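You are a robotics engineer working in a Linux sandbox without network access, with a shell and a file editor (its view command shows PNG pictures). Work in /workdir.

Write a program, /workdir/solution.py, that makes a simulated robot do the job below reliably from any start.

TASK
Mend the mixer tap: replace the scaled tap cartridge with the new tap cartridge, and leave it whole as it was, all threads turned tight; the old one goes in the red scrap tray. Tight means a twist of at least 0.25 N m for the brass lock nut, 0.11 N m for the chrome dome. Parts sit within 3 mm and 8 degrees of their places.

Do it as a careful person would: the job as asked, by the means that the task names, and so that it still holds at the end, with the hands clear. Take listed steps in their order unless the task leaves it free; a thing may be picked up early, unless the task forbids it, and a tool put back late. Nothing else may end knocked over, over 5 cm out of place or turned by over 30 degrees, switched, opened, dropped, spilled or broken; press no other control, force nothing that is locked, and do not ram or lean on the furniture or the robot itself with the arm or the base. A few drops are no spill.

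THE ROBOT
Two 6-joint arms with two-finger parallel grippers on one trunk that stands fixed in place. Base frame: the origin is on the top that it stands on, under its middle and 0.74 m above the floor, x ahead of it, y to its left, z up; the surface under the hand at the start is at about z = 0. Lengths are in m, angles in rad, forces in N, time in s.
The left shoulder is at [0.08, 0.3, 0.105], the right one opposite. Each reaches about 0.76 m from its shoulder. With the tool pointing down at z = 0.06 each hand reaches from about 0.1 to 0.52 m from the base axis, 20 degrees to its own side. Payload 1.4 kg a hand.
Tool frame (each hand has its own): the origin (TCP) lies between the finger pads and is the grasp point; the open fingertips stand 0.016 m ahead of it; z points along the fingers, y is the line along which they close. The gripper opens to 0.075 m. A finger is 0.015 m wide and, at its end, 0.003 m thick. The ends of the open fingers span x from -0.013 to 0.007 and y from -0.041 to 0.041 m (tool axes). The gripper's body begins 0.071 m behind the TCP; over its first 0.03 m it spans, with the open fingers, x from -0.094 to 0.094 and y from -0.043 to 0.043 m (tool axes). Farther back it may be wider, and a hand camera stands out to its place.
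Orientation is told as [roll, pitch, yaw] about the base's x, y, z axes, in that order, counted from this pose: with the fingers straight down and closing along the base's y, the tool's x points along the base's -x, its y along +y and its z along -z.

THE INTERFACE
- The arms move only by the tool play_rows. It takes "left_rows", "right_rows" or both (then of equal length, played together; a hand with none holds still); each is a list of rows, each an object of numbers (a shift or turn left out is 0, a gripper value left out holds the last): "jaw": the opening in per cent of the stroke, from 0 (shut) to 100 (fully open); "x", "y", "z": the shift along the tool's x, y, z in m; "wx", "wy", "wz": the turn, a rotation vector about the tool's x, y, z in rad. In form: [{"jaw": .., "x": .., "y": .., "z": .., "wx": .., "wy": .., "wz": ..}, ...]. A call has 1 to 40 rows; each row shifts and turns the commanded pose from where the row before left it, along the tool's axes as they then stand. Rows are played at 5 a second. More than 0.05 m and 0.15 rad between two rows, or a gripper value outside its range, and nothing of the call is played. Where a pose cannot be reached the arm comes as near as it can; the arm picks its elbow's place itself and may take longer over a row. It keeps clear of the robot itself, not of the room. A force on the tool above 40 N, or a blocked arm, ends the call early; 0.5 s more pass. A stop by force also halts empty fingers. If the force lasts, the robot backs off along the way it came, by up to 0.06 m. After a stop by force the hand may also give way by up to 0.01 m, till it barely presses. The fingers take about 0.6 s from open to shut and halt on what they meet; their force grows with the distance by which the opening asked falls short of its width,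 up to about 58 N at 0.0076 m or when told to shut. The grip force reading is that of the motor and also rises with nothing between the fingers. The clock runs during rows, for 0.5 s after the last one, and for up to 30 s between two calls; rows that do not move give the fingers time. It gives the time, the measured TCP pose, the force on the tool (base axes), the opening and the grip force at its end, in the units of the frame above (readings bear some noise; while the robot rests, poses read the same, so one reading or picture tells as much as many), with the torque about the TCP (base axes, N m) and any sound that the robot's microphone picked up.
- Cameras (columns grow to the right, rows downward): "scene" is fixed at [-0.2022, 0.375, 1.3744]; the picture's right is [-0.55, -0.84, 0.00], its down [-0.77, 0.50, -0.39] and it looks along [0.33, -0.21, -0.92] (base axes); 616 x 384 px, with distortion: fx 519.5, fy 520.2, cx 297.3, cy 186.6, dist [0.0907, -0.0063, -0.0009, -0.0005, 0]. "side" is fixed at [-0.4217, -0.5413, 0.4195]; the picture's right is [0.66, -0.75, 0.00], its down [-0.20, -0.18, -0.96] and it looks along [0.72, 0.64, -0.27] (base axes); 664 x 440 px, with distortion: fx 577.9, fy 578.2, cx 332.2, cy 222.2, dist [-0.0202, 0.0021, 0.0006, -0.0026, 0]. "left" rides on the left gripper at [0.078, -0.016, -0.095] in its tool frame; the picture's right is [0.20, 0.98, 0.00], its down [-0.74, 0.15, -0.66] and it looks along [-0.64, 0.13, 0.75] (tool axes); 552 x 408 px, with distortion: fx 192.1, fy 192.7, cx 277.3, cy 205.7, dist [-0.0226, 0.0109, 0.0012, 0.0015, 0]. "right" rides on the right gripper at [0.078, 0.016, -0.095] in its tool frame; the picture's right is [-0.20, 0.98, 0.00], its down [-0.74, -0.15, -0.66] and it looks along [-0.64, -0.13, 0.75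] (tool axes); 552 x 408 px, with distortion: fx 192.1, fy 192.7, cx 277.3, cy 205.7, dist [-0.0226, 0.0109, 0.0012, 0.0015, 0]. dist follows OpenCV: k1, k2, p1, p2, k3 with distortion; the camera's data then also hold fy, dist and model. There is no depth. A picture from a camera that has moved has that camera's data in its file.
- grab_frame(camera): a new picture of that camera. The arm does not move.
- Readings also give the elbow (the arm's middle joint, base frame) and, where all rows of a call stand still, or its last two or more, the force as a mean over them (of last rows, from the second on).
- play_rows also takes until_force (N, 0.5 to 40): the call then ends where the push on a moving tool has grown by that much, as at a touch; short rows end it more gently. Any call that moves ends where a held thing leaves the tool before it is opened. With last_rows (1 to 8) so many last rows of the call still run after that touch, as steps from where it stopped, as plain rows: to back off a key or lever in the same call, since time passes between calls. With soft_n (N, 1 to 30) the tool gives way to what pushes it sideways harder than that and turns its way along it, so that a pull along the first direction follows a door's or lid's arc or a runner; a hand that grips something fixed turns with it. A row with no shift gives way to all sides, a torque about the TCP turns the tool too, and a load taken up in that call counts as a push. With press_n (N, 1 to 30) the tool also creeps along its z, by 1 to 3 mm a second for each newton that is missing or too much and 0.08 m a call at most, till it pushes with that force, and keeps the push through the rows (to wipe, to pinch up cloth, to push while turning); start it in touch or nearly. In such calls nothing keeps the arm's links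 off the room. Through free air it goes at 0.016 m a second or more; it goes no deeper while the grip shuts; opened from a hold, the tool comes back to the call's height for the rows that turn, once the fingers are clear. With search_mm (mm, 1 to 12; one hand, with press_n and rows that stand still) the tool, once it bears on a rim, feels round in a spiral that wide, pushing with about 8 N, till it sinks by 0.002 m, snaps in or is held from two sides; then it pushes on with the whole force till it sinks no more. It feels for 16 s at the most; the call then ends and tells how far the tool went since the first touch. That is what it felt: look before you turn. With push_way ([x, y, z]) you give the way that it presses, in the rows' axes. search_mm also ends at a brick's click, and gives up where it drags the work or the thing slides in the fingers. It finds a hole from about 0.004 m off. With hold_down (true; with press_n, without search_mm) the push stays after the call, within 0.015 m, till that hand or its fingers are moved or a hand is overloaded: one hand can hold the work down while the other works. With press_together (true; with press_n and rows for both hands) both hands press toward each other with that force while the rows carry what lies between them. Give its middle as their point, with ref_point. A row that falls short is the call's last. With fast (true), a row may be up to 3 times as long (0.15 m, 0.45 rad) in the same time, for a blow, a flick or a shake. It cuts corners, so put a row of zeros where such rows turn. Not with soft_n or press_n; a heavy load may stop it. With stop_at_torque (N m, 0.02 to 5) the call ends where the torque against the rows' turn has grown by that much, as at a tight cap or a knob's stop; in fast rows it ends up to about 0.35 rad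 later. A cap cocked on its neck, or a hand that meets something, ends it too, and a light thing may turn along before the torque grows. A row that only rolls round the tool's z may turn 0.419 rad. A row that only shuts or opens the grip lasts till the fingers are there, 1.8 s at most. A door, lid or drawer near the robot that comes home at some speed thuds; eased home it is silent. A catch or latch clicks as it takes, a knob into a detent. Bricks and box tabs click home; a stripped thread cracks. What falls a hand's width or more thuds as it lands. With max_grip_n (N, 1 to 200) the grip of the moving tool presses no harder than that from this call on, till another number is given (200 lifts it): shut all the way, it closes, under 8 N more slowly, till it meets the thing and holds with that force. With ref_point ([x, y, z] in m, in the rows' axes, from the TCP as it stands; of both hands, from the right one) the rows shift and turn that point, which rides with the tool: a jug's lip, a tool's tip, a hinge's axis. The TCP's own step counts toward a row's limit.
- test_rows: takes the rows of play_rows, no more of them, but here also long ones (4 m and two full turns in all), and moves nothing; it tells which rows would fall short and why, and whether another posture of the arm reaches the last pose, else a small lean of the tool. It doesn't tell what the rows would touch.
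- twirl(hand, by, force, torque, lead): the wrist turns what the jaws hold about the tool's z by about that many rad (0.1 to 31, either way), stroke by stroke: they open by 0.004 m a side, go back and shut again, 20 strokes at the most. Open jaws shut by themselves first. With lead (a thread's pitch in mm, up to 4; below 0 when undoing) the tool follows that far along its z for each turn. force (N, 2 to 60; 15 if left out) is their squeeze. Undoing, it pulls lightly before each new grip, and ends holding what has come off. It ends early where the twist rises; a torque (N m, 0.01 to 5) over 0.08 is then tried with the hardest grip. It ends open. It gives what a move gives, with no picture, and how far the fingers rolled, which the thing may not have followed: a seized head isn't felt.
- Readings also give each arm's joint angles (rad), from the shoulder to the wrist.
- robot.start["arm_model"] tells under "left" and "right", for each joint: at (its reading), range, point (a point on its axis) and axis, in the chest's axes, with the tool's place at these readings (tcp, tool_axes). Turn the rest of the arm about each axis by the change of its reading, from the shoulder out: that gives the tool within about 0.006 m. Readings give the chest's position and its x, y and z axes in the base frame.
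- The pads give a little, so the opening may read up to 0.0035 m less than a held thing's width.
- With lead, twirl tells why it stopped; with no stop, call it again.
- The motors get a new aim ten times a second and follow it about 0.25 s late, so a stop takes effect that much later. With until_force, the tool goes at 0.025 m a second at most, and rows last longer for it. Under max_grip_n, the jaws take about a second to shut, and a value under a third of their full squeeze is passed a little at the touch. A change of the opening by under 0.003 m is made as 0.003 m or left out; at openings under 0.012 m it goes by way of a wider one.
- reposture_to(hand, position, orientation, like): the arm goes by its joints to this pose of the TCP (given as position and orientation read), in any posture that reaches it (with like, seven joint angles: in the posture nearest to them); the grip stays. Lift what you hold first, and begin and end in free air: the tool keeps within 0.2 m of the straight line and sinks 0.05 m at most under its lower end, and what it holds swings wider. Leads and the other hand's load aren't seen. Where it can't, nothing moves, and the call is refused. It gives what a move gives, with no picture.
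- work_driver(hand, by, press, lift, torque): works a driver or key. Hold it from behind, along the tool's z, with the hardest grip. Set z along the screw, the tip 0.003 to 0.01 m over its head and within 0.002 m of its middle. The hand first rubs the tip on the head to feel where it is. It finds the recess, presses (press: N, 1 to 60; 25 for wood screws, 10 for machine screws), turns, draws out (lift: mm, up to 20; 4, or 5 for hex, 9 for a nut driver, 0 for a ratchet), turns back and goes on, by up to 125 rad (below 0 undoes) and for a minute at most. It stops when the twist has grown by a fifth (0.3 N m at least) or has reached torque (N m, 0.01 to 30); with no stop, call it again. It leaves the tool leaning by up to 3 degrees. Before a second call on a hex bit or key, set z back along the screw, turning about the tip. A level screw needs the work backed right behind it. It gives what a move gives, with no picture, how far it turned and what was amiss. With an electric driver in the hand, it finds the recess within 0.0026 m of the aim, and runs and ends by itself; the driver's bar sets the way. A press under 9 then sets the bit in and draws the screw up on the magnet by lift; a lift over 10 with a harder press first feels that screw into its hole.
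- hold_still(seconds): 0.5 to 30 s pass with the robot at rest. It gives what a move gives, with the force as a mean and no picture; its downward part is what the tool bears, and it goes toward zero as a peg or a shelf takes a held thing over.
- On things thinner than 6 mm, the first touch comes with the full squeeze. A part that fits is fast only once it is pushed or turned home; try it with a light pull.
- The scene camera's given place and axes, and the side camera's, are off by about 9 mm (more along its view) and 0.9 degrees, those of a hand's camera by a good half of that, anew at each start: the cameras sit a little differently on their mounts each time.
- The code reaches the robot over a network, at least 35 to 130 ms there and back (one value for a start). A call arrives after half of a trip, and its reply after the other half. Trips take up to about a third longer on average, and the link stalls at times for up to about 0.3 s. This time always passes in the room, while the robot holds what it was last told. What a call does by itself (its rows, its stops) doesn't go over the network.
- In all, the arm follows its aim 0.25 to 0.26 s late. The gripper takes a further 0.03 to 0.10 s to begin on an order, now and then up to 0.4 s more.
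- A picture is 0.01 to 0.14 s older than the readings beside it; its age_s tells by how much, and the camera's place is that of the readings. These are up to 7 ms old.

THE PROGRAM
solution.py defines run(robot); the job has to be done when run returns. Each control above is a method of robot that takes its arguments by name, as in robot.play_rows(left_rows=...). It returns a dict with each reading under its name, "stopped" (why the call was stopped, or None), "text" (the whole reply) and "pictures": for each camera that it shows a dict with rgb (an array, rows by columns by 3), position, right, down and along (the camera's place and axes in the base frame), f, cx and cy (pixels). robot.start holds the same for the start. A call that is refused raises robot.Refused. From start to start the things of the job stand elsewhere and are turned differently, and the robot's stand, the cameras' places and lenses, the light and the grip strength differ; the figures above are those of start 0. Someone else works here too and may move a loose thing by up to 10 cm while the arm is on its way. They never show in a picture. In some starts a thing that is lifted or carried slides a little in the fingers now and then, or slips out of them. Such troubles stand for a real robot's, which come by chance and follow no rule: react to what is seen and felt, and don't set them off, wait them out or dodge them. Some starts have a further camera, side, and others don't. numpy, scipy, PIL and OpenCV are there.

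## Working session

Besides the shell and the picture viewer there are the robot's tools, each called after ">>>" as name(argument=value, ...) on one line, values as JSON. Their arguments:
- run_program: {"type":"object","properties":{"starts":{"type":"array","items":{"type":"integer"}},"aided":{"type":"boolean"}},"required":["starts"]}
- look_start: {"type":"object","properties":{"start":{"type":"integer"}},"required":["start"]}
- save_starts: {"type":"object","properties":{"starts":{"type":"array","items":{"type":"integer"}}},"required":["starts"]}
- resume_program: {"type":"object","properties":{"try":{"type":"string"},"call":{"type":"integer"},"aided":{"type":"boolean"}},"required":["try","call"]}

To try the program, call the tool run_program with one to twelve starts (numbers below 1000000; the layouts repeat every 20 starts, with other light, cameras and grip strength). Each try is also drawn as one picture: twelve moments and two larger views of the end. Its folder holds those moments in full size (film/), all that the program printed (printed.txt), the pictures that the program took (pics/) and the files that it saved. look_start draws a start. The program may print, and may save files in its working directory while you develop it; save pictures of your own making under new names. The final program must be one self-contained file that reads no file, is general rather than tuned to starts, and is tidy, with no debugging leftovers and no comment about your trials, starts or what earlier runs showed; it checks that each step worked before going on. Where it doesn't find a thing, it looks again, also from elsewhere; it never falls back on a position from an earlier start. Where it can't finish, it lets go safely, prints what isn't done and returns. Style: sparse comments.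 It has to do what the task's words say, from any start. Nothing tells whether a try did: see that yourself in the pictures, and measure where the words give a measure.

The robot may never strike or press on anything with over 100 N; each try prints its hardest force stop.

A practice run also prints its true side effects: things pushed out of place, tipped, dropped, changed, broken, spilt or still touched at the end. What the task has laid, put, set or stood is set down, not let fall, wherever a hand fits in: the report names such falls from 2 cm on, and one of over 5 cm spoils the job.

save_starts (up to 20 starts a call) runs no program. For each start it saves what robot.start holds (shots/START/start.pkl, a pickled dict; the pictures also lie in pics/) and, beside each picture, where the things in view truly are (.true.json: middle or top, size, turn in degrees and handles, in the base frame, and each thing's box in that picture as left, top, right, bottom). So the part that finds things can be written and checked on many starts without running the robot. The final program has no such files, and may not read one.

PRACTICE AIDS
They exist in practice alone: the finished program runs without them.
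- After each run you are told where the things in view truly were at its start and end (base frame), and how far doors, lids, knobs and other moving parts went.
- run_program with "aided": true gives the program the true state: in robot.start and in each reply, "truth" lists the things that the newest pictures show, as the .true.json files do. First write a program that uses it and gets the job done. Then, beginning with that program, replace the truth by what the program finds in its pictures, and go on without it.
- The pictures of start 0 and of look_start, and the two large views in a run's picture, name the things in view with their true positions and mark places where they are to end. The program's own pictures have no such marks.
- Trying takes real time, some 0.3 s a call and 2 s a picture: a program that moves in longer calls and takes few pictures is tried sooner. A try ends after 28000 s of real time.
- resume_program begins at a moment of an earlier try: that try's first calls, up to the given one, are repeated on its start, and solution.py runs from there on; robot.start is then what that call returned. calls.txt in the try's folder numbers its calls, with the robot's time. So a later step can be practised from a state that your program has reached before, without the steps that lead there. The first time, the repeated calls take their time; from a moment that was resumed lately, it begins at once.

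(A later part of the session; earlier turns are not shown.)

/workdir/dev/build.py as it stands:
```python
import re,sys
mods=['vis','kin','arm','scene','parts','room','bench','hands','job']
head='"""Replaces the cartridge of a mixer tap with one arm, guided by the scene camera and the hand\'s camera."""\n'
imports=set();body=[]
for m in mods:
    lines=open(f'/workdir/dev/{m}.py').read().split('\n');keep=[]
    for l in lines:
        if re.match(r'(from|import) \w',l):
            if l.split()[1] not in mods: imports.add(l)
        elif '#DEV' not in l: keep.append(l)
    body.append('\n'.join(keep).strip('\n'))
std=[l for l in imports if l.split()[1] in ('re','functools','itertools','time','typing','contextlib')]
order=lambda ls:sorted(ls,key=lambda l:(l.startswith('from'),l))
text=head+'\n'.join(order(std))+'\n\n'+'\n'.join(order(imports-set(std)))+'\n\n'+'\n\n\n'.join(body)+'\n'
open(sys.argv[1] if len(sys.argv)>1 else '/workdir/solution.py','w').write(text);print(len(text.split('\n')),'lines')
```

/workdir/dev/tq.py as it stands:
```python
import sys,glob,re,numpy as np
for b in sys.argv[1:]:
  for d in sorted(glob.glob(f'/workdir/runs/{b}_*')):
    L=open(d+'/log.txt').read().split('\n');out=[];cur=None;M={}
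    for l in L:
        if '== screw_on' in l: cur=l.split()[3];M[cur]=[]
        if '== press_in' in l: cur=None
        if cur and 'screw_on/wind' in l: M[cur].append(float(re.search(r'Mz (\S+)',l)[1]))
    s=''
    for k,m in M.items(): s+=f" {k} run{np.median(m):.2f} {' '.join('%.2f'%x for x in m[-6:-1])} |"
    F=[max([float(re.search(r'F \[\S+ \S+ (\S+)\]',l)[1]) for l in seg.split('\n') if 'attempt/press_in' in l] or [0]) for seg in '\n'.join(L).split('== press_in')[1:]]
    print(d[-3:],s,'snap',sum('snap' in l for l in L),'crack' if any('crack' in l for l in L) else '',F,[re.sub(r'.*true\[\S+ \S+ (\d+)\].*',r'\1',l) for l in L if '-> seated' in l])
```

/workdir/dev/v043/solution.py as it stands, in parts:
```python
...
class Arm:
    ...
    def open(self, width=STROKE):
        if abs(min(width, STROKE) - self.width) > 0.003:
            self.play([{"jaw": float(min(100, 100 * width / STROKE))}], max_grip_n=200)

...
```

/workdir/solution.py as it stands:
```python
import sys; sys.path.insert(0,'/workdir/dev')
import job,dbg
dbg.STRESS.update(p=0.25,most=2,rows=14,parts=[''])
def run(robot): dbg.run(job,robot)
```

>>> run_program(starts=[343,344,345,346,347,348,349,350,351,352,353,354], aided=true)

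```text
start 343: the program ran to its end; ended at 802 s after 538 calls; force stops 0; side effects: none; picture: runs/059_start343/film.png
truly, at the start (base frame, m): new tap cartridge middle [0.074, 0.13, 0.032], turned 8.0 degrees; chrome dome middle [0.138, -0.005, 0.085], turned 59.0 degrees; tap lever middle [0.162, -0.02, 0.117], turned 59.0 degrees; red scrap tray top [0.287, 0.112, 0.004], turned -135.0 degrees; red scrap tray middle [0.287, 0.112, 0.014], turned 45.0 degrees
truly, at the end (base frame, m): new tap cartridge middle [0.139, -0.006, 0.088], turned 59.0 degrees; chrome dome middle [0.138, -0.005, 0.085], turned -61.0 degrees; tap lever middle [0.162, -0.02, 0.117], turned 58.0 degrees; scaled tap cartridge middle [0.31, 0.137, 0.021], turned 165.0 degrees; red scrap tray top [0.293, 0.112, 0.004], turned -137.0 degrees; red scrap tray middle [0.293, 0.112, 0.014], turned 43.0 degrees

start 344: the program ran to its end; ended at 891 s after 567 calls; force stops 0; side effects: none; picture: runs/059_start344/film.png
truly, at the start (base frame, m): new tap cartridge middle [0.193, 0.011, 0.032], turned -155.0 degrees; chrome dome middle [0.228, -0.162, 0.085], turned 91.0 degrees; tap lever middle [0.256, -0.161, 0.117], turned 91.0 degrees; red scrap tray top [0.246, 0.133, 0.004], turned -109.0 degrees; red scrap tray middle [0.246, 0.133, 0.014], turned 71.0 degrees
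truly, at the end (base frame, m): new tap cartridge middle [0.229, -0.162, 0.088], turned 91.0 degrees; chrome dome middle [0.228, -0.162, 0.085], turned 173.0 degrees; tap lever middle [0.256, -0.162, 0.117], turned 90.0 degrees; scaled tap cartridge middle [0.241, 0.138, 0.036], turned -89.0 degrees; red scrap tray top [0.246, 0.133, 0.004], turned -109.0 degrees; red scrap tray middle [0.246, 0.133, 0.014], turned 71.0 degrees; leaflet middle [-0.142, -0.379, 0.133], turned 90.0 degrees

start 345: the program ran to its end; ended at 132 s after 72 calls; force stops 0; side effects: ut tap dome on the floor; picture: runs/059_start345/film.png
truly, at the start (base frame, m): new tap cartridge middle [0.074, -0.058, 0.032], turned 132.0 degrees; chrome dome middle [0.172, -0.195, 0.085], turned 89.0 degrees; tap lever middle [0.201, -0.196, 0.117], turned 89.0 degrees; red scrap tray top [0.212, 0.009, 0.004], turned 113.0 degrees; red scrap tray middle [0.212, 0.009, 0.014], turned -67.0 degrees
truly, at the end (base frame, m): new tap cartridge middle [0.074, -0.058, 0.032], turned 132.0 degrees; brass lock nut middle [0.172, -0.195, 0.084], turned 89.0 degrees; chrome dome middle [-0.241, 0.55, -0.713], turned -63.0 degrees; tap lever middle [0.275, -0.349, 0.014], turned 28.0 degrees; scaled tap cartridge middle [0.174, -0.195, 0.088], turned 89.0 degrees; red scrap tray top [0.21, 0.016, 0.004], turned 116.0 degrees; red scrap tray middle [0.21, 0.016, 0.014], turned -64.0 degrees; leaflet middle [-0.142, -0.436, 0.133], turned 99.0 degrees

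start 346: the program ran to its end; ended at 798 s after 536 calls; force stops 0; side effects: none; picture: runs/059_start346/film.png
truly, at the start (base frame, m): new tap cartridge middle [0.153, -0.041, 0.032], turned -4.0 degrees; chrome dome middle [0.159, -0.207, 0.085], turned 85.0 degrees; tap lever middle [0.187, -0.21, 0.117], turned 85.0 degrees; red scrap tray top [0.267, 0.009, 0.004], turned -99.0 degrees; red scrap tray middle [0.267, 0.009, 0.014], turned 81.0 degrees
truly, at the end (base frame, m): new tap cartridge middle [0.16, -0.208, 0.088], turned 85.0 degrees; chrome dome middle [0.159, -0.207, 0.085], turned 33.0 degrees; tap lever middle [0.187, -0.21, 0.117], turned 85.0 degrees; scaled tap cartridge middle [0.26, 0.021, 0.02], turned -155.0 degrees; red scrap tray top [0.267, 0.009, 0.004], turned -99.0 degrees; red scrap tray middle [0.267, 0.009, 0.014], turned 81.0 degrees; leaflet middle [-0.138, -0.276, 0.133], turned 84.0 degrees

start 347: the program ran to its end; ended at 802 s after 579 calls; force stops 0; side effects: ut tap lever on the floor; picture: runs/059_start347/film.png
truly, at the start (base frame, m): new tap cartridge middle [0.08, 0.147, 0.032], turned -145.0 degrees; chrome dome middle [0.113, -0.061, 0.085], turned 84.0 degrees; tap lever middle [0.142, -0.063, 0.117], turned 84.0 degrees; red scrap tray top [0.192, 0.129, 0.004], turned -119.0 degrees; red scrap tray middle [0.192, 0.129, 0.014], turned 61.0 degrees
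truly, at the end (base frame, m): new tap cartridge middle [0.115, -0.061, 0.088], turned 83.0 degrees; chrome dome middle [0.113, -0.061, 0.085], turned 144.0 degrees; tap lever middle [0.386, 0.308, -0.726], turned -52.0 degrees; scaled tap cartridge middle [0.19, 0.13, 0.036], turned 174.0 degrees; red scrap tray top [0.192, 0.129, 0.004], turned -119.0 degrees; red scrap tray middle [0.192, 0.129, 0.014], turned 61.0 degrees

start 348: the program ran to its end; ended at 922 s after 577 calls; force stops 0; side effects: none; picture: runs/059_start348/film.png
truly, at the start (base frame, m): new tap cartridge middle [0.145, -0.155, 0.032], turned 96.0 degrees; chrome dome middle [0.267, -0.173, 0.085], turned 95.0 degrees; tap lever middle [0.296, -0.171, 0.117], turned 95.0 degrees; red scrap tray top [0.152, 0.123, 0.004], turned -117.0 degrees; red scrap tray middle [0.152, 0.123, 0.014], turned 63.0 degrees
truly, at the end (base frame, m): new tap cartridge middle [0.269, -0.173, 0.088], turned 94.0 degrees; chrome dome middle [0.267, -0.173, 0.085], turned -31.0 degrees; tap lever middle [0.296, -0.171, 0.117], turned 93.0 degrees; scaled tap cartridge middle [0.156, 0.108, 0.02], turned 20.0 degrees; red scrap tray top [0.152, 0.123, 0.004], turned -117.0 degrees; red scrap tray middle [0.152, 0.123, 0.014], turned 63.0 degrees; leaflet middle [-0.137, -0.354, 0.133], turned 95.0 degrees

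start 349: the program ran to its end; ended at 660 s after 439 calls; force stops 0; side effects: none; picture: runs/059_start349/film.png
truly, at the start (base frame, m): new tap cartridge middle [0.148, -0.023, 0.032], turned 97.0 degrees; chrome dome middle [0.135, 0.114, 0.085], turned -79.0 degrees; tap lever middle [0.107, 0.108, 0.117], turned -79.0 degrees; red scrap tray top [0.12, -0.137, 0.004], turned 84.0 degrees; leaflet middle [0.401, 0.302, 0.133], turned -93.0 degrees; red scrap tray middle [0.12, -0.137, 0.014], turned -96.0 degrees
truly, at the end (base frame, m): new tap cartridge middle [0.134, 0.113, 0.088], turned -79.0 degrees; chrome dome middle [0.135, 0.114, 0.085], turned -74.0 degrees; tap lever middle [0.107, 0.109, 0.117], turned -80.0 degrees; scaled tap cartridge middle [0.122, -0.138, 0.036], turned -63.0 degrees; red scrap tray top [0.12, -0.137, 0.004], turned 84.0 degrees; red scrap tray middle [0.12, -0.137, 0.014], turned -96.0 degrees; leaflet middle [0.401, 0.302, 0.133], turned -93.0 degrees

start 350: the program ran to its end; ended at 861 s after 568 calls; force stops 0; side effects: none; picture: runs/059_start350/film.png
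truly, at the start (base frame, m): new tap cartridge middle [0.174, -0.019, 0.032], turned -60.0 degrees; chrome dome middle [0.142, 0.106, 0.085], turned -98.0 degrees; tap lever middle [0.114, 0.11, 0.117], turned -98.0 degrees; red scrap tray top [0.143, -0.149, 0.004], turned -114.0 degrees; leaflet middle [0.395, 0.204, 0.133], turned -90.0 degrees; red scrap tray middle [0.143, -0.149, 0.014], turned 66.0 degrees
truly, at the end (base frame, m): new tap cartridge middle [0.141, 0.106, 0.088], turned -98.0 degrees; chrome dome middle [0.142, 0.106, 0.085], turned -31.0 degrees; tap lever middle [0.114, 0.109, 0.117], turned -97.0 degrees; scaled tap cartridge middle [0.142, -0.145, 0.036], turned -53.0 degrees; red scrap tray top [0.143, -0.149, 0.004], turned -114.0 degrees; leaflet middle [0.395, 0.204, 0.133], turned -90.0 degrees; red scrap tray middle [0.143, -0.149, 0.014], turned 66.0 degrees

start 351: the program ran to its end; ended at 808 s after 535 calls; force stops 0; side effects: none; picture: runs/059_start351/film.png
truly, at the start (base frame, m): new tap cartridge middle [0.084, -0.019, 0.032], turned 75.0 degrees; chrome dome middle [0.187, -0.195, 0.085], turned 91.0 degrees; tap lever middle [0.215, -0.194, 0.117], turned 91.0 degrees; red scrap tray top [0.258, 0.0, 0.004], turned -88.0 degrees; red scrap tray middle [0.258, 0.0, 0.014], turned 92.0 degrees
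truly, at the end (base frame, m): new tap cartridge middle [0.189, -0.195, 0.088], turned 92.0 degrees; chrome dome middle [0.187, -0.195, 0.085], turned -70.0 degrees; tap lever middle [0.215, -0.194, 0.117], turned 91.0 degrees; scaled tap cartridge middle [0.264, 0.039, 0.036], turned 122.0 degrees; red scrap tray top [0.265, 0.039, 0.004], turned -99.0 degrees; red scrap tray middle [0.265, 0.039, 0.014], turned 81.0 degrees; leaflet middle [-0.132, -0.44, 0.133], turned 98.0 degrees

start 352: the program ran to its end; ended at 778 s after 564 calls; force stops 0; side effects: none; picture: runs/059_start352/film.png
truly, at the start (base frame, m): new tap cartridge middle [0.212, -0.051, 0.032], turned -1.0 degrees; chrome dome middle [0.069, -0.108, 0.085], turned 51.0 degrees; tap lever middle [0.091, -0.126, 0.117], turned 51.0 degrees; red scrap tray top [0.34, 0.107, 0.004], turned -130.0 degrees; red scrap tray middle [0.34, 0.107, 0.014], turned 50.0 degrees
truly, at the end (base frame, m): new tap cartridge middle [0.07, -0.109, 0.088], turned 50.0 degrees; chrome dome middle [0.069, -0.108, 0.085], turned 101.0 degrees; tap lever middle [0.091, -0.126, 0.117], turned 51.0 degrees; scaled tap cartridge middle [0.329, 0.114, 0.02], turned -99.0 degrees; red scrap tray top [0.34, 0.107, 0.004], turned -130.0 degrees; red scrap tray middle [0.34, 0.107, 0.014], turned 50.0 degrees

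start 353: the program ran to its end; ended at 707 s after 489 calls; force stops 0; side effects: none; picture: runs/059_start353/film.png
truly, at the start (base frame, m): new tap cartridge middle [0.244, -0.045, 0.032], turned -125.0 degrees; chrome dome middle [0.139, -0.146, 0.085], turned 93.0 degrees; tap lever middle [0.168, -0.145, 0.117], turned 93.0 degrees; red scrap tray top [0.219, 0.137, 0.004], turned -69.0 degrees; red scrap tray middle [0.219, 0.137, 0.014], turned 111.0 degrees
truly, at the end (base frame, m): new tap cartridge middle [0.141, -0.146, 0.088], turned 93.0 degrees; chrome dome middle [0.139, -0.146, 0.085], turned -67.0 degrees; tap lever middle [0.168, -0.144, 0.117], turned 94.0 degrees; scaled tap cartridge middle [0.216, 0.139, 0.036], turned -177.0 degrees; red scrap tray top [0.219, 0.137, 0.004], turned -69.0 degrees; red scrap tray middle [0.219, 0.137, 0.014], turned 111.0 degrees; leaflet middle [-0.15, -0.4, 0.133], turned 100.0 degrees

start 354: the program ran to its end; ended at 878 s after 633 calls; force stops 0; side effects: none; picture: runs/059_start354/film.png
truly, at the start (base frame, m): new tap cartridge middle [0.023, -0.168, 0.032], turned -54.0 degrees; chrome dome middle [0.127, -0.148, 0.085], turned 94.0 degrees; tap lever middle [0.156, -0.146, 0.117], turned 94.0 degrees; red scrap tray top [0.161, 0.089, 0.004], turned -114.0 degrees; red scrap tray middle [0.161, 0.089, 0.014], turned 66.0 degrees
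truly, at the end (base frame, m): new tap cartridge middle [0.129, -0.148, 0.088], turned 95.0 degrees; chrome dome middle [0.127, -0.148, 0.085], turned 123.0 degrees; tap lever middle [0.156, -0.145, 0.117], turned 97.0 degrees; scaled tap cartridge middle [0.169, 0.102, 0.02], turned 155.0 degrees; red scrap tray top [0.162, 0.09, 0.004], turned -113.0 degrees; red scrap tray middle [0.162, 0.09, 0.014], turned 67.0 degrees; leaflet middle [-0.17, -0.348, 0.133], turned 81.0 degrees
```

```bash
cd /workdir; for s in 345 347 351; do echo "# $s"; dev/lg 059_start$s '!!|-> hunt|pick.*False' 170 | grep -v 'pop\|SETBACK' | head -9; done; dev/lg 059_start347 . 150 | tail -n 14 | head -8; python dev/tq.py 059 | cut -c1-130
```

```text
# 345
70 !!MOVED red scrap tray [0.212 0.009 0.014] [0.21 0.016 0.014] -67 -64 0
70 !!FELL p[2.6 -0.5 153.1] tilt[3.4 3.1] yaw165.4 4 true[-358.1 630.8 -750] tilt90 yaw32
70 !!TEXT heard: thud thud DROP the held thing left the tool
71 !!CUT
71 !!MOVED chrome dome [-0.175 0.442 -0.713] [-0.241 0.55 -0.713] 121 -63 90
# 347
28 !!FELL p[-4 -0.1 145.7] tilt[-0.1 -0.7] yaw-0.1 5 true[-3.4 -121 0] tilt180 yaw13
28 !!TEXT DROP the held thing left the tool
48 -> hunt lever p[24.3 -116.2 25] tilt[-0 0] yaw11.5 true[-3.4 -121 0] tilt180 yaw13
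561 -> hunt lever p[109.8 -105.4 24] tilt[-0 0] yaw87.5 true[108.4 -132.4 0] tilt180 yaw89
577 !!FELL p[108.3 -111.9 36.3] tilt[-10.4 42.3] yaw104.6 13 true[232.9 395.5 -740] tilt180 yaw-136
577 !!TEXT heard: thud DROP the held thing left the tool
578 !!CUT
# 351
26 !!MOVED red scrap tray [0.258 0 0.014] [0.261 0.037 0.014] 92 79 0
26 !!FELL p[-2.3 0.6 145.9] tilt[-1 -0.7] yaw0.2 4 true[29.7 150.3 0] tilt11 yaw81
26 !!TEXT DROP the held thing left the tool
46 -> hunt lever p[31.7 157.7 4.2] tilt[0.1 -11.5]^ yaw84.4 true[31.7 155.1 0] tilt12 yaw83
77 !!FELL p[0.7 -0.6 154.7] tilt[2.8 2.6] yaw161.4 1 true[0 0 71] tilt0 yaw21
77 !!TEXT DROP the held thing left the tool
110 -> hunt dome p[0 0 70] tilt[0 0]^ yaw-0 true[0 0 71] tilt0 yaw21
526 !!TEXT heard: snap
571 fetch/pick t790.3 p[108.8 -111.5 36.4] tilt[-10.3 42.4] yaw104.7 off [0.5 0.8 0.9] F [-1 0.4 -4.1] Mz 0 w 0.041 g 44.3
571 -> pick lever True
572 fetch/check_hold LOOK 0 p[108.3 -111.9 36.3] tilt[-10.4 42.3] yaw104.6 shift [-0.5 -0.4 -0.1]
572 -> check_hold lever False 0.47 hold p[-13.6 -0 2.2] tilt[43.7 0]^ yaw11.2 at p[105.5 -100.9 44.1] tilt[-0.5 0.4] yaw89.3 true[107.5 -133.5 19] til
572 == park t790.3 cpu66
577 !!FELL p[108.3 -111.9 36.3] tilt[-10.4 42.3] yaw104.6 13 true[232.9 395.5 -740] tilt180 yaw-136
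577 !!TEXT heard: thud DROP the held thing left the tool
578 !!CUT
343  lock run0.07 0.07 0.10 0.41 0.52 0.66 | dome run0.04 0.08 0.20 0.16 0.17 0.30 | snap 1  [25.0, 15.9] ['56', '72', '68', '103'
344  lock run0.06 0.10 0.37 0.37 0.51 0.59 | dome run0.06 0.07 0.08 0.12 0.22 0.36 | snap 1  [28.4, 19.9] ['56', '72', '68', '103'
345  snap 0  [] []
346  lock run0.06 0.26 0.43 0.42 0.51 0.58 | dome run0.06 0.23 0.21 0.24 0.25 0.45 | snap 1  [35.2, 25.4] ['56', '72', '68', '103'
347  lock run0.06 0.10 0.05 0.06 0.10 0.66 | dome run0.06 0.19 0.20 0.21 0.18 0.46 | snap 0  [31.8, 0] ['56', '72', '68']
348  lock run0.07 0.08 0.41 0.41 0.51 0.67 | dome run0.05 0.05 0.22 0.15 0.25 0.46 | snap 1  [26.0, 25.0] ['56', '72', '68', '103'
349  lock run0.06 0.45 0.43 0.26 0.39 0.54 | dome run0.07 0.19 0.24 0.14 0.21 0.41 | snap 1  [29.8, 22.6] ['56', '72', '68', '103'
350  lock run0.07 0.13 0.23 0.28 0.40 0.54 | dome run0.06 0.20 0.19 0.17 0.19 0.32 | snap 1  [30.5, 21.0] ['56', '72', '68', '103'
351  lock run0.06 0.09 0.06 0.06 0.07 0.56 | dome run0.04 0.21 0.22 0.24 0.24 0.35 | snap 1  [26.3, 24.8] ['56', '72', '68', '103'
352  lock run0.06 0.10 0.27 0.41 0.46 0.60 | dome run0.06 0.18 0.24 0.21 0.23 0.58 | snap 1  [29.8, 0, 19.7] ['56', '72', '68', '1
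353  lock run0.07 0.12 0.11 0.09 0.11 0.77 | dome run0.06 0.02 0.04 0.15 0.23 0.60 | snap 1  [32.3, 0, 24.3] ['56', '72', '68', '1
354  lock run0.07 0.09 0.32 0.44 0.53 0.55 | dome run0.06 0.20 0.28 0.24 0.25 0.41 | snap 1  [0, 33.2, 17.6] ['56', '72', '68', '1
```

```bash
cd /workdir; python dev/build.py; python -c "import ast;ast.parse(open('solution.py').read())"; grep -c "#" solution.py; grep -n "^import\|^from" solution.py
```

```text
1903 lines
0
2:import re
3:from contextlib import suppress
4:from functools import lru_cache
5:from itertools import islice, takewhile
6:from typing import NamedTuple
8:import cv2
9:import numpy as np
10:from scipy.linalg import block_diag
11:from scipy.spatial import ConvexHull
12:from scipy.spatial.transform import Rotation
```

>>> run_program(starts=[2000,2001,2002,2003,2004,2005,2006,2007,2008,2009])

```text
start 2000: the program ran to its end; ended at 623 s after 451 calls; force stops 0; side effects: none; picture: runs/060_start2000/film.png
truly, at the start (base frame, m): new tap cartridge middle [0.077, -0.149, 0.032], turned -18.0 degrees; chrome dome middle [0.186, 0.114, 0.085], turned -101.0 degrees; tap lever middle [0.158, 0.119, 0.117], turned -101.0 degrees; red scrap tray top [0.218, -0.092, 0.004], turned 112.0 degrees; leaflet middle [0.456, 0.233, 0.133], turned -112.0 degrees; red scrap tray middle [0.218, -0.092, 0.014], turned -68.0 degrees
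truly, at the end (base frame, m): new tap cartridge middle [0.184, 0.114, 0.088], turned -100.0 degrees; chrome dome middle [0.186, 0.114, 0.085], turned -98.0 degrees; tap lever middle [0.157, 0.119, 0.117], turned -100.0 degrees; scaled tap cartridge middle [0.213, -0.093, 0.036], turned -162.0 degrees; red scrap tray top [0.218, -0.092, 0.004], turned 112.0 degrees; leaflet middle [0.456, 0.233, 0.133], turned -112.0 degrees; red scrap tray middle [0.218, -0.092, 0.014], turned -68.0 degrees

start 2001: the program ran to its end; ended at 683 s after 524 calls; force stops 0; side effects: none; picture: runs/060_start2001/film.png
truly, at the start (base frame, m): new tap cartridge middle [0.047, 0.111, 0.032], turned 89.0 degrees; chrome dome middle [0.099, -0.075, 0.085], turned 75.0 degrees; tap lever middle [0.126, -0.082, 0.117], turned 75.0 degrees; red scrap tray top [0.277, 0.217, 0.004], turned -124.0 degrees; red scrap tray middle [0.277, 0.217, 0.014], turned 56.0 degrees
truly, at the end (base frame, m): new tap cartridge middle [0.101, -0.075, 0.088], turned 75.0 degrees; chrome dome middle [0.099, -0.075, 0.085], turned -174.0 degrees; tap lever middle [0.127, -0.081, 0.118], turned 78.0 degrees; scaled tap cartridge middle [0.271, 0.2, 0.036], turned -30.0 degrees; red scrap tray top [0.277, 0.217, 0.004], turned -124.0 degrees; red scrap tray middle [0.277, 0.217, 0.014], turned 56.0 degrees

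start 2002: the program ran to its end; ended at 645 s after 443 calls; force stops 0; side effects: none; picture: runs/060_start2002/film.png
truly, at the start (base frame, m): new tap cartridge middle [0.11, 0.105, 0.032], turned 4.0 degrees; chrome dome middle [0.12, -0.147, 0.085], turned 75.0 degrees; tap lever middle [0.147, -0.155, 0.117], turned 75.0 degrees; red scrap tray top [0.209, 0.061, 0.004], turned -108.0 degrees; red scrap tray middle [0.209, 0.061, 0.014], turned 72.0 degrees
truly, at the end (base frame, m): new tap cartridge middle [0.121, -0.148, 0.088], turned 75.0 degrees; chrome dome middle [0.12, -0.147, 0.085], turned 109.0 degrees; tap lever middle [0.147, -0.154, 0.117], turned 76.0 degrees; scaled tap cartridge middle [0.209, 0.066, 0.036], turned 76.0 degrees; red scrap tray top [0.209, 0.061, 0.004], turned -108.0 degrees; red scrap tray middle [0.209, 0.061, 0.014], turned 72.0 degrees; leaflet middle [-0.173, -0.36, 0.133], turned 82.0 degrees

start 2003: the program ran to its end; ended at 672 s after 500 calls; force stops 0; side effects: none; picture: runs/060_start2003/film.png
truly, at the start (base frame, m): new tap cartridge middle [0.074, 0.13, 0.032], turned 8.0 degrees; chrome dome middle [0.138, -0.005, 0.085], turned 59.0 degrees; tap lever middle [0.162, -0.02, 0.117], turned 59.0 degrees; red scrap tray top [0.287, 0.112, 0.004], turned -135.0 degrees; red scrap tray middle [0.287, 0.112, 0.014], turned 45.0 degrees
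truly, at the end (base frame, m): new tap cartridge middle [0.139, -0.006, 0.088], turned 59.0 degrees; chrome dome middle [0.138, -0.005, 0.085], turned 76.0 degrees; tap lever middle [0.163, -0.019, 0.117], turned 60.0 degrees; scaled tap cartridge middle [0.289, 0.107, 0.036], turned -45.0 degrees; red scrap tray top [0.287, 0.112, 0.004], turned -135.0 degrees; red scrap tray middle [0.287, 0.112, 0.014], turned 45.0 degrees

start 2004: the program ran to its end; ended at 622 s after 444 calls; force stops 0; side effects: none; picture: runs/060_start2004/film.png
truly, at the start (base frame, m): new tap cartridge middle [0.193, 0.011, 0.032], turned -155.0 degrees; chrome dome middle [0.228, -0.162, 0.085], turned 91.0 degrees; tap lever middle [0.256, -0.161, 0.117], turned 91.0 degrees; red scrap tray top [0.246, 0.133, 0.004], turned -109.0 degrees; red scrap tray middle [0.246, 0.133, 0.014], turned 71.0 degrees
truly, at the end (base frame, m): chrome dome middle [0.228, -0.162, 0.085], turned 62.0 degrees; tap lever middle [0.256, -0.161, 0.117], turned 92.0 degrees; scaled tap cartridge middle [0.243, 0.135, 0.036], turned -179.0 degrees; red scrap tray top [0.246, 0.133, 0.004], turned -109.0 degrees; red scrap tray middle [0.246, 0.133, 0.014], turned 71.0 degrees

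start 2005: the program ran to its end; ended at 644 s after 426 calls; force stops 0; side effects: none; picture: runs/060_start2005/film.png
truly, at the start (base frame, m): new tap cartridge middle [0.074, -0.058, 0.032], turned 132.0 degrees; chrome dome middle [0.172, -0.195, 0.085], turned 89.0 degrees; tap lever middle [0.201, -0.196, 0.117], turned 89.0 degrees; red scrap tray top [0.212, 0.009, 0.004], turned 113.0 degrees; red scrap tray middle [0.212, 0.009, 0.014], turned -67.0 degrees
truly, at the end (base frame, m): new tap cartridge middle [0.173, -0.195, 0.088], turned 89.0 degrees; chrome dome middle [0.172, -0.195, 0.085], turned 18.0 degrees; tap lever middle [0.201, -0.196, 0.117], turned 88.0 degrees; scaled tap cartridge middle [0.211, 0.01, 0.036], turned 104.0 degrees; red scrap tray top [0.212, 0.009, 0.004], turned 113.0 degrees; red scrap tray middle [0.212, 0.009, 0.014], turned -67.0 degrees

start 2006: the program ran to its end; ended at 692 s after 443 calls; force stops 0; side effects: none; picture: runs/060_start2006/film.png
truly, at the start (base frame, m): new tap cartridge middle [0.153, -0.041, 0.032], turned -4.0 degrees; chrome dome middle [0.159, -0.207, 0.085], turned 85.0 degrees; tap lever middle [0.187, -0.21, 0.117], turned 85.0 degrees; red scrap tray top [0.267, 0.009, 0.004], turned -99.0 degrees; red scrap tray middle [0.267, 0.009, 0.014], turned 81.0 degrees
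truly, at the end (base frame, m): new tap cartridge middle [0.16, -0.208, 0.088], turned 84.0 degrees; chrome dome middle [0.159, -0.207, 0.085], turned -124.0 degrees; tap lever middle [0.187, -0.209, 0.117], turned 86.0 degrees; scaled tap cartridge middle [0.267, 0.01, 0.036], turned 84.0 degrees; red scrap tray top [0.267, 0.009, 0.004], turned -99.0 degrees; red scrap tray middle [0.267, 0.009, 0.014], turned 81.0 degrees; leaflet middle [-0.138, -0.276, 0.133], turned 84.0 degrees

start 2007: the program ran to its end; ended at 804 s after 606 calls; force stops 0; side effects: none; picture: runs/060_start2007/film.png
truly, at the start (base frame, m): new tap cartridge middle [0.08, 0.147, 0.032], turned -145.0 degrees; chrome dome middle [0.113, -0.061, 0.085], turned 84.0 degrees; tap lever middle [0.142, -0.063, 0.117], turned 84.0 degrees; red scrap tray top [0.192, 0.129, 0.004], turned -119.0 degrees; red scrap tray middle [0.192, 0.129, 0.014], turned 61.0 degrees
truly, at the end (base frame, m): new tap cartridge middle [0.115, -0.061, 0.088], turned 85.0 degrees; chrome dome middle [0.113, -0.061, 0.085], turned -127.0 degrees; tap lever middle [0.142, -0.064, 0.117], turned 83.0 degrees; scaled tap cartridge middle [0.191, 0.135, 0.036], turned 174.0 degrees; red scrap tray top [0.192, 0.129, 0.004], turned -119.0 degrees; red scrap tray middle [0.192, 0.129, 0.014], turned 61.0 degrees

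start 2008: the program ran to its end; ended at 734 s after 509 calls; force stops 0; side effects: none; picture: runs/060_start2008/film.png
truly, at the start (base frame, m): new tap cartridge middle [0.145, -0.155, 0.032], turned 96.0 degrees; chrome dome middle [0.267, -0.173, 0.085], turned 95.0 degrees; tap lever middle [0.296, -0.171, 0.117], turned 95.0 degrees; red scrap tray top [0.152, 0.123, 0.004], turned -117.0 degrees; red scrap tray middle [0.152, 0.123, 0.014], turned 63.0 degrees
truly, at the end (base frame, m): new tap cartridge middle [0.269, -0.173, 0.088], turned 95.0 degrees; chrome dome middle [0.267, -0.173, 0.085], turned -20.0 degrees; tap lever middle [0.296, -0.17, 0.117], turned 97.0 degrees; scaled tap cartridge middle [0.149, 0.124, 0.036], turned 169.0 degrees; red scrap tray top [0.152, 0.123, 0.004], turned -117.0 degrees; red scrap tray middle [0.152, 0.123, 0.014], turned 63.0 degrees; leaflet middle [-0.137, -0.354, 0.133], turned 95.0 degrees

start 2009: the program ran to its end; ended at 697 s after 479 calls; force stops 0; side effects: none; picture: runs/060_start2009/film.png
truly, at the start (base frame, m): new tap cartridge middle [0.148, -0.023, 0.032], turned 97.0 degrees; chrome dome middle [0.135, 0.114, 0.085], turned -79.0 degrees; tap lever middle [0.107, 0.108, 0.117], turned -79.0 degrees; red scrap tray top [0.12, -0.137, 0.004], turned 84.0 degrees; leaflet middle [0.401, 0.302, 0.133], turned -93.0 degrees; red scrap tray middle [0.12, -0.137, 0.014], turned -96.0 degrees
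truly, at the end (base frame, m): new tap cartridge middle [0.134, 0.113, 0.088], turned -79.0 degrees; chrome dome middle [0.135, 0.114, 0.085], turned 81.0 degrees; tap lever middle [0.107, 0.109, 0.117], turned -81.0 degrees; scaled tap cartridge middle [0.121, -0.142, 0.036], turned -63.0 degrees; red scrap tray top [0.12, -0.137, 0.004], turned 84.0 degrees; leaflet middle [0.401, 0.302, 0.133], turned -93.0 degrees; red scrap tray middle [0.12, -0.137, 0.014], turned -96.0 degrees
```

```bash
cd /workdir && cp solution.py dev/v043/solution_ran060.py && wc -l solution.py && ls runs | grep '^060' && for d in runs/060_*; do echo "== $d printed: $(wc -c < $d/printed.txt) calls: $(wc -l < $d/calls.txt) reposture: $(grep -c reposture $d/calls.txt)"; tail -1 $d/calls.txt | cut -c1-150; done; ls runs/060_start2004
```

```text
1902 solution.py
060_start2000
060_start2001
060_start2002
060_start2003
060_start2004
060_start2005
060_start2006
060_start2007
060_start2008
060_start2009
== runs/060_start2000 printed: 0 calls: 451 reposture: 0
451 623.0 s play_rows
== runs/060_start2001 printed: 0 calls: 524 reposture: 0
524 683.1 s play_rows
== runs/060_start2002 printed: 0 calls: 443 reposture: 0
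443 645.1 s play_rows
== runs/060_start2003 printed: 0 calls: 500 reposture: 0
500 671.6 s play_rows
== runs/060_start2004 printed: 0 calls: 444 reposture: 0
444 622.4 s play_rows
== runs/060_start2005 printed: 0 calls: 426 reposture: 0
426 644.3 s play_rows
== runs/060_start2006 printed: 0 calls: 443 reposture: 0
443 691.6 s play_rows
== runs/060_start2007 printed: 0 calls: 606 reposture: 0
606 804.1 s play_rows
== runs/060_start2008 printed: 0 calls: 509 reposture: 0
509 734.4 s play_rows
== runs/060_start2009 printed: 0 calls: 479 reposture: 0
479 696.7 s play_rows
calls.txt
film
film.png
pics
printed.txt
solution.py
```

View /workdir/runs/060_start2004/film.png

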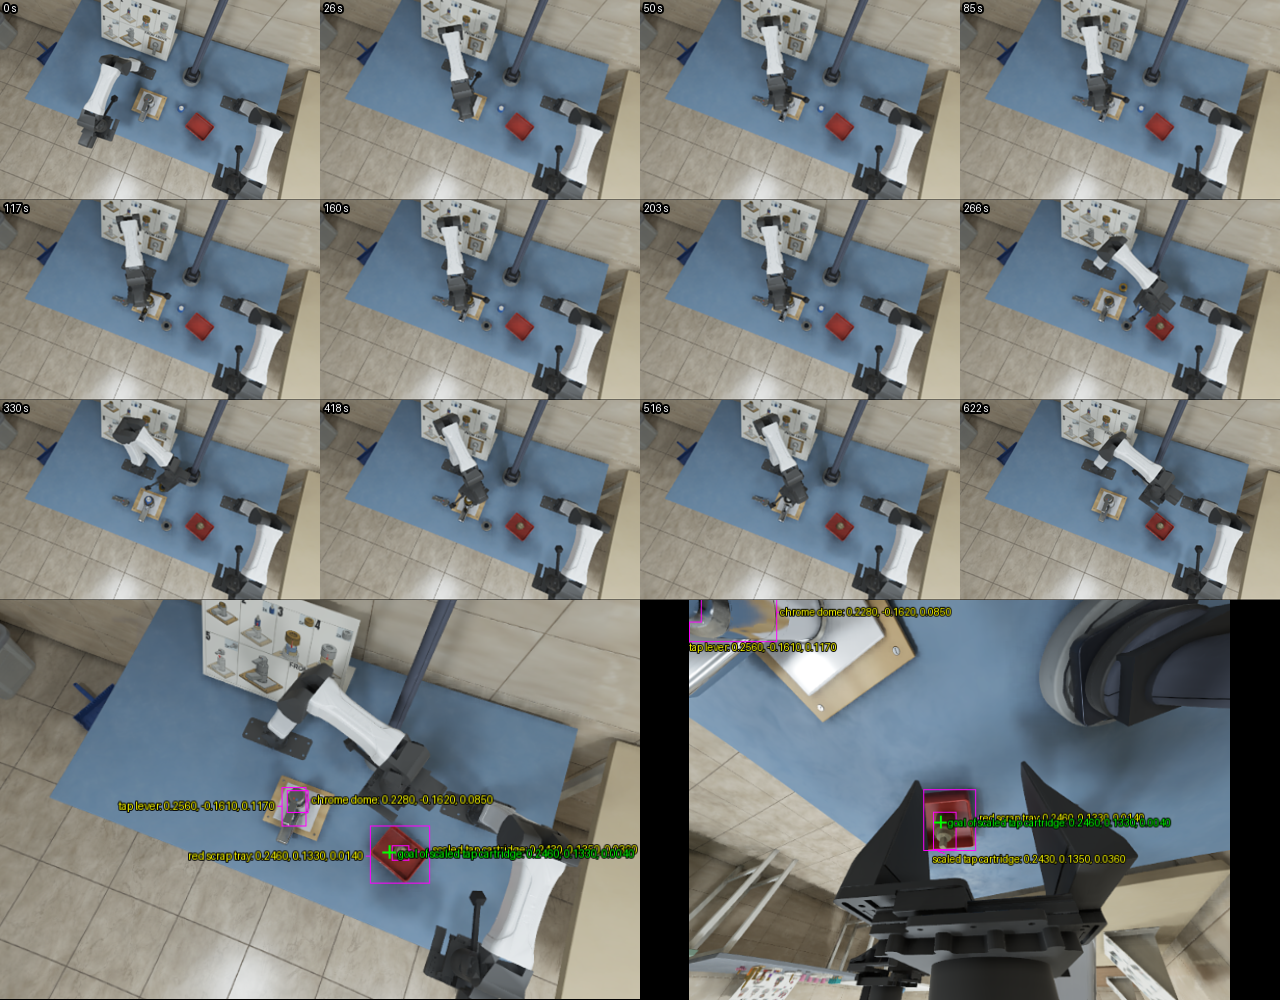

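```bash
cd /workdir && cat dev/mont.py && ls runs/060_start2004/pics | wc -l && ls runs/060_start2004/film && grep -n "^def \|^class \|^    def " solution.py
```

```text
import sys,glob,cv2,numpy as np
d=sys.argv[1]; ids=[int(a) for a in sys.argv[2:]]
fs=sorted((f for f in glob.glob(f'/workdir/runs/{d}/pics/*.png') if not f.split('/')[-1].startswith('000')),key=lambda f:int(f.split('/')[-1].split('_')[0]))
ims=[]
for i in ids:
    im=cv2.resize(cv2.imread(fs[i-1]),(414,306)); cv2.putText(im,str(i),(5,20),0,0.7,(0,255,255),2); ims.append(im)
while len(ims)%3: ims.append(ims[0]*0)
cv2.imwrite('/tmp/m.png',np.vstack([np.hstack(ims[i:i+3]) for i in range(0,len(ims),3)]))
172
00_0s.png
01_26s.png
02_50s.png
03_85s.png
04_117s.png
05_160s.png
06_203s.png
07_266s.png
08_330s.png
09_418s.png
10_516s.png
11_622s.png
18:def turn(v):
22:def turn_of(R):
26:def pose(R=np.eye(3), p=(0, 0, 0)):
32:def twist(x):
36:def inv(T):
40:def put(T, P):
44:def wrap(a):
48:def unit(v):
53:def ranked(pairs):
57:def solve(residual, x, root, centre, soft=1.0, rounds=5):
71:class View:
72:    def __init__(self, picture):
83:    def pixels(self, P, camera=None):
93:    def on_level(self, uv, z):
100:    def inside(self, uv, margin=2):
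103:    def sample(self, uv, image=None):
110:    def edges(self, uv, normal, tint, reach, least=2.0):
126:class Outline:
129:    def __init__(self):
132:    def add(self, P, T, N, tint):
137:    def line(self, a, b, out, tint, count):
141:    def only(self, keep):
145:    def seen(self, view, camera):
151:def ring(radius, z, count=24):
156:def drum(radius, z0, z1):
160:def block(xs, ys, zs):
164:def grid(span, step):
168:def shade(view, solids, camera, grow=2):
178:def finger_outline(width):
189:def hand_solids(width):
195:def fit_mount(view, nominal, width):
202:    def refined(x):
215:def yellowness(rgb):
220:def board_outline():
230:def board_patches():
232:    def frame(hx, hy, z):
242:def tap_solids():
246:def board_shift(view, camera, hand, solids, span):
266:def fit_board(view, camera_of, first, centre, cov, hidden, solids, reaches):
288:class Chain:
291:    def __init__(self, model, chest):
306:    def angles(self, T):
319:    def joints(self, q):
325:    def tool(self, q):
329:    def margins(self, q):
339:def upright(p, yaw):
343:def yaw_of(T):
347:def raised(T, dz):
351:def apart(A, B):
356:def path(start, goals, step, angle=0.135):
365:def rows_through(start, poses):
370:def read_pose(reply, side):
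374:class Arm:
378:    def __init__(self, robot, reply, side, chain, tap):
392:    def take(self, reply):
399:    def base(self, state=None):
403:    def tool(self, state=None):
407:    def camera(self, state=None):
411:    def angles_for(self, goal):
414:    def tool_at(self, q):
417:    def margins(self, T):
420:    def foot(self):
423:    def lean_axis(self, T):
426:    def eased(self, T, most=0.7):
434:    def look(self, solids, load=(), span=0.0):
459:    def allowed(self, poses):
466:    def play(self, rows, **options):
475:    def regain(self):
486:    def move(self, *goals, step=0.015, touching=False):
504:    def learn(self, travel):
513:    def settle(self, goal, within=0.0005, tries=5):
523:    def open(self, width=STROKE):
527:    def grip(self, force):
538:def cell_of(P):
543:def level(x, y, yaw=0.0, z=0.0):
547:def heading(T):
551:def hues(rgb):
557:def commonest(values):
562:def is_table(hue):
566:def is_red(hue):
570:def best_match(layers, weights, yaws, half):
584:def blobs(mask):
589:def coarse_pixels(view):
593:def best_cover(view, gain, corners, places, yaws):
595:    def covered(x):
599:    def best(tries):
608:def find_tray(view, hidden, on_table):
619:class Survey:
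622:    def __init__(self, view, robot_solids):
634:    def tap(self):
653:    def cartridge(self):
663:    def leaflet(self):
674:class Solid:
677:    def __init__(self, corners):
681:    def gap(self, P):
684:    def hides(self, P, eye):
691:def skin(solids, spacing=0.012):
703:class Shape:
707:    def __init__(self, walls, circles, rests, bars=()):
715:    def laid(self, R, p):
719:    def nudged(self, T, shift, w):
724:    def outline(self, eye):
760:def grain(view, blur):
769:def agreement(shape, view, field, T, shifts):
779:def fit_part(shape, view, pose_of, x, centre, spread, reaches=(3, 2, 1.5)):
795:def search(shape, view, guesses, span, heights=(0.0,), keep=4):
799:    def shifted(T, blur, reach, step):
804:    def refined(T):
812:def consensus(shape, views, guesses):
817:    def score(T, blur):
820:    def climbed(T):
836:def ball(centre, radius):
840:def arm_solids(chain, tool):
847:def foot_plate(chain):
852:def hand_skin(millimetres, side):
859:class Thing:
862:    def __init__(self, name, solids, place=None):
867:    def gap(self, P):
872:    def placed(self):
876:class Planner:
879:    def __init__(self, arm, idle_solids, things):
884:    def clearance(self, T, width=STROKE, load=np.zeros((0, 3)), close=()):
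901:    def column(self, T, low=0.0, high=0.0, **how):
909:    def roomy(self, options, pose_of=lambda T: T, least=0.003, **how):
919:    def in_sight(self, T, p, but=()):
929:    def between(self, a, b):
933:    def detour(self, a, b, free):
957:    def ways(self, goal, height, **how):
976:    def route(self, goal, height, onward=(), **how):
990:class Stuck(Exception):
994:class Setback(Exception):
998:class Grasp(NamedTuple):
1012:    def at(self, T, floor=0.0):
1019:    def turned(self, *degrees):
1023:    def point(self):
1027:    def opening(self):
1031:def tilt_of(T):
1035:class Part(Thing):
1040:    def __init__(self, name, shape, seat, entry, rest, fitting, standing, lying, tint):
1047:    def reach(self, grasp, T=None):
1051:    def grasps(self, T):
1057:    def tight_grasps(self):
1064:    def middle(self):
1068:def tap_parts():
1072:    def round_part(name, shape, heights, wall, tint):
1076:    def cartridge(name, tint):
1089:def tray_solids():
1094:class Bench:
1097:    def __init__(self, robot):
1115:    def first_look(self, chains):
1128:    def on_table(self, P):
1131:    def floor_at(self, p):
1137:    def tray_gap(self, P):
1140:    def at_tap(self):
1143:    def top(self, things=None):
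1146:    def solids(self, *but):
1151:    def load(self):
1154:    def lose(self, part, near):
1160:    def check_grip(self):
1166:    def move(self, *goals, **how):
1171:    def settle(self, goal, within):
1175:    def travel(self, goal, hover=0.0, height=0.0, play=0.0):
1189:    def look(self, span=0.0):
1193:    def face(self, p, but=(), suits=lambda direction: True):
1208:    def walk_round(self, p, but, count):
1219:    def find_tap(self):
1229:    def blank_known(self, view, *but):
1240:    def lookouts(self, near, *but):
1260:    def sight(self, part, view, span, turn_spread=0.15):
1273:    def tinted_like(self, part, view, T):
1283:    def study(self, part, guesses, span):
1296:    def rests(self, part, p):
1304:    def perches(self, part, tilts):
1309:    def suspects(self, part, view, cells):
1315:    def hunt(self, part):
1343:    def locate(self, part):
1352:    def find_rib(self, part):
1372:    def sight_tray(self, view):
1376:    def check_hold(self):
1393:class Handling(Bench):
1396:    def foot(self, T=None):
1400:    def lowered(self, T, z):
1403:    def sink(self, T, lowest):
1412:    def take(self, part, grasp, force):
1428:    def let_go(self, place=None):
1434:    def withdraw(self, part):
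1438:    def comes_off(self):
1447:    def lift_off(self):
1451:    def spots(self):
1471:    def leans(self):
1482:    def parkings(self, wanted, shunned):
1502:    def set_down(self, T, floor):
1512:    def park(self, wanted=(), shunned=()):
1521:    def approach(self, part, wanted, failed):
1548:    def pick(self, part, grasp, hover):
1573:    def make_room(self, part):
1579:    def fetch(self, part, wanted=(), aside=True):
1608:class Job(Handling):
1609:    def centre(self, goal, within):
1617:    def fitting_grasps(self, part):
1628:    def sweep(self, part):
1638:    def grip_on_tap(self, part, grasp, force):
1648:    def come_down(self, part, grasps, force):
1658:    def on_axis(self, yaw, z, x=0.0, y=0.0):
1662:    def wind(self, start, end, z):
1665:    def regrip(self, start, end, z, force):
1672:    def unscrew(self, part):
1686:    def pull_out(self, part):
1699:    def scrap(self):
1719:    def tray_filled(self):
1724:    def over_tray(self):
1735:    def take_off(self, part):
1745:    def offer(self, yaws):
1766:    def seated(self, part):
1773:    def leave(self, part):
1781:    def press_in(self, part):
1799:    def screw_on(self, part, force, twist_wanted):
1836:    def clear(self):
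1847:    def recover(self):
1855:    def attempt(self, step):
1866:    def give_up(self):
1892:def run(robot):
```

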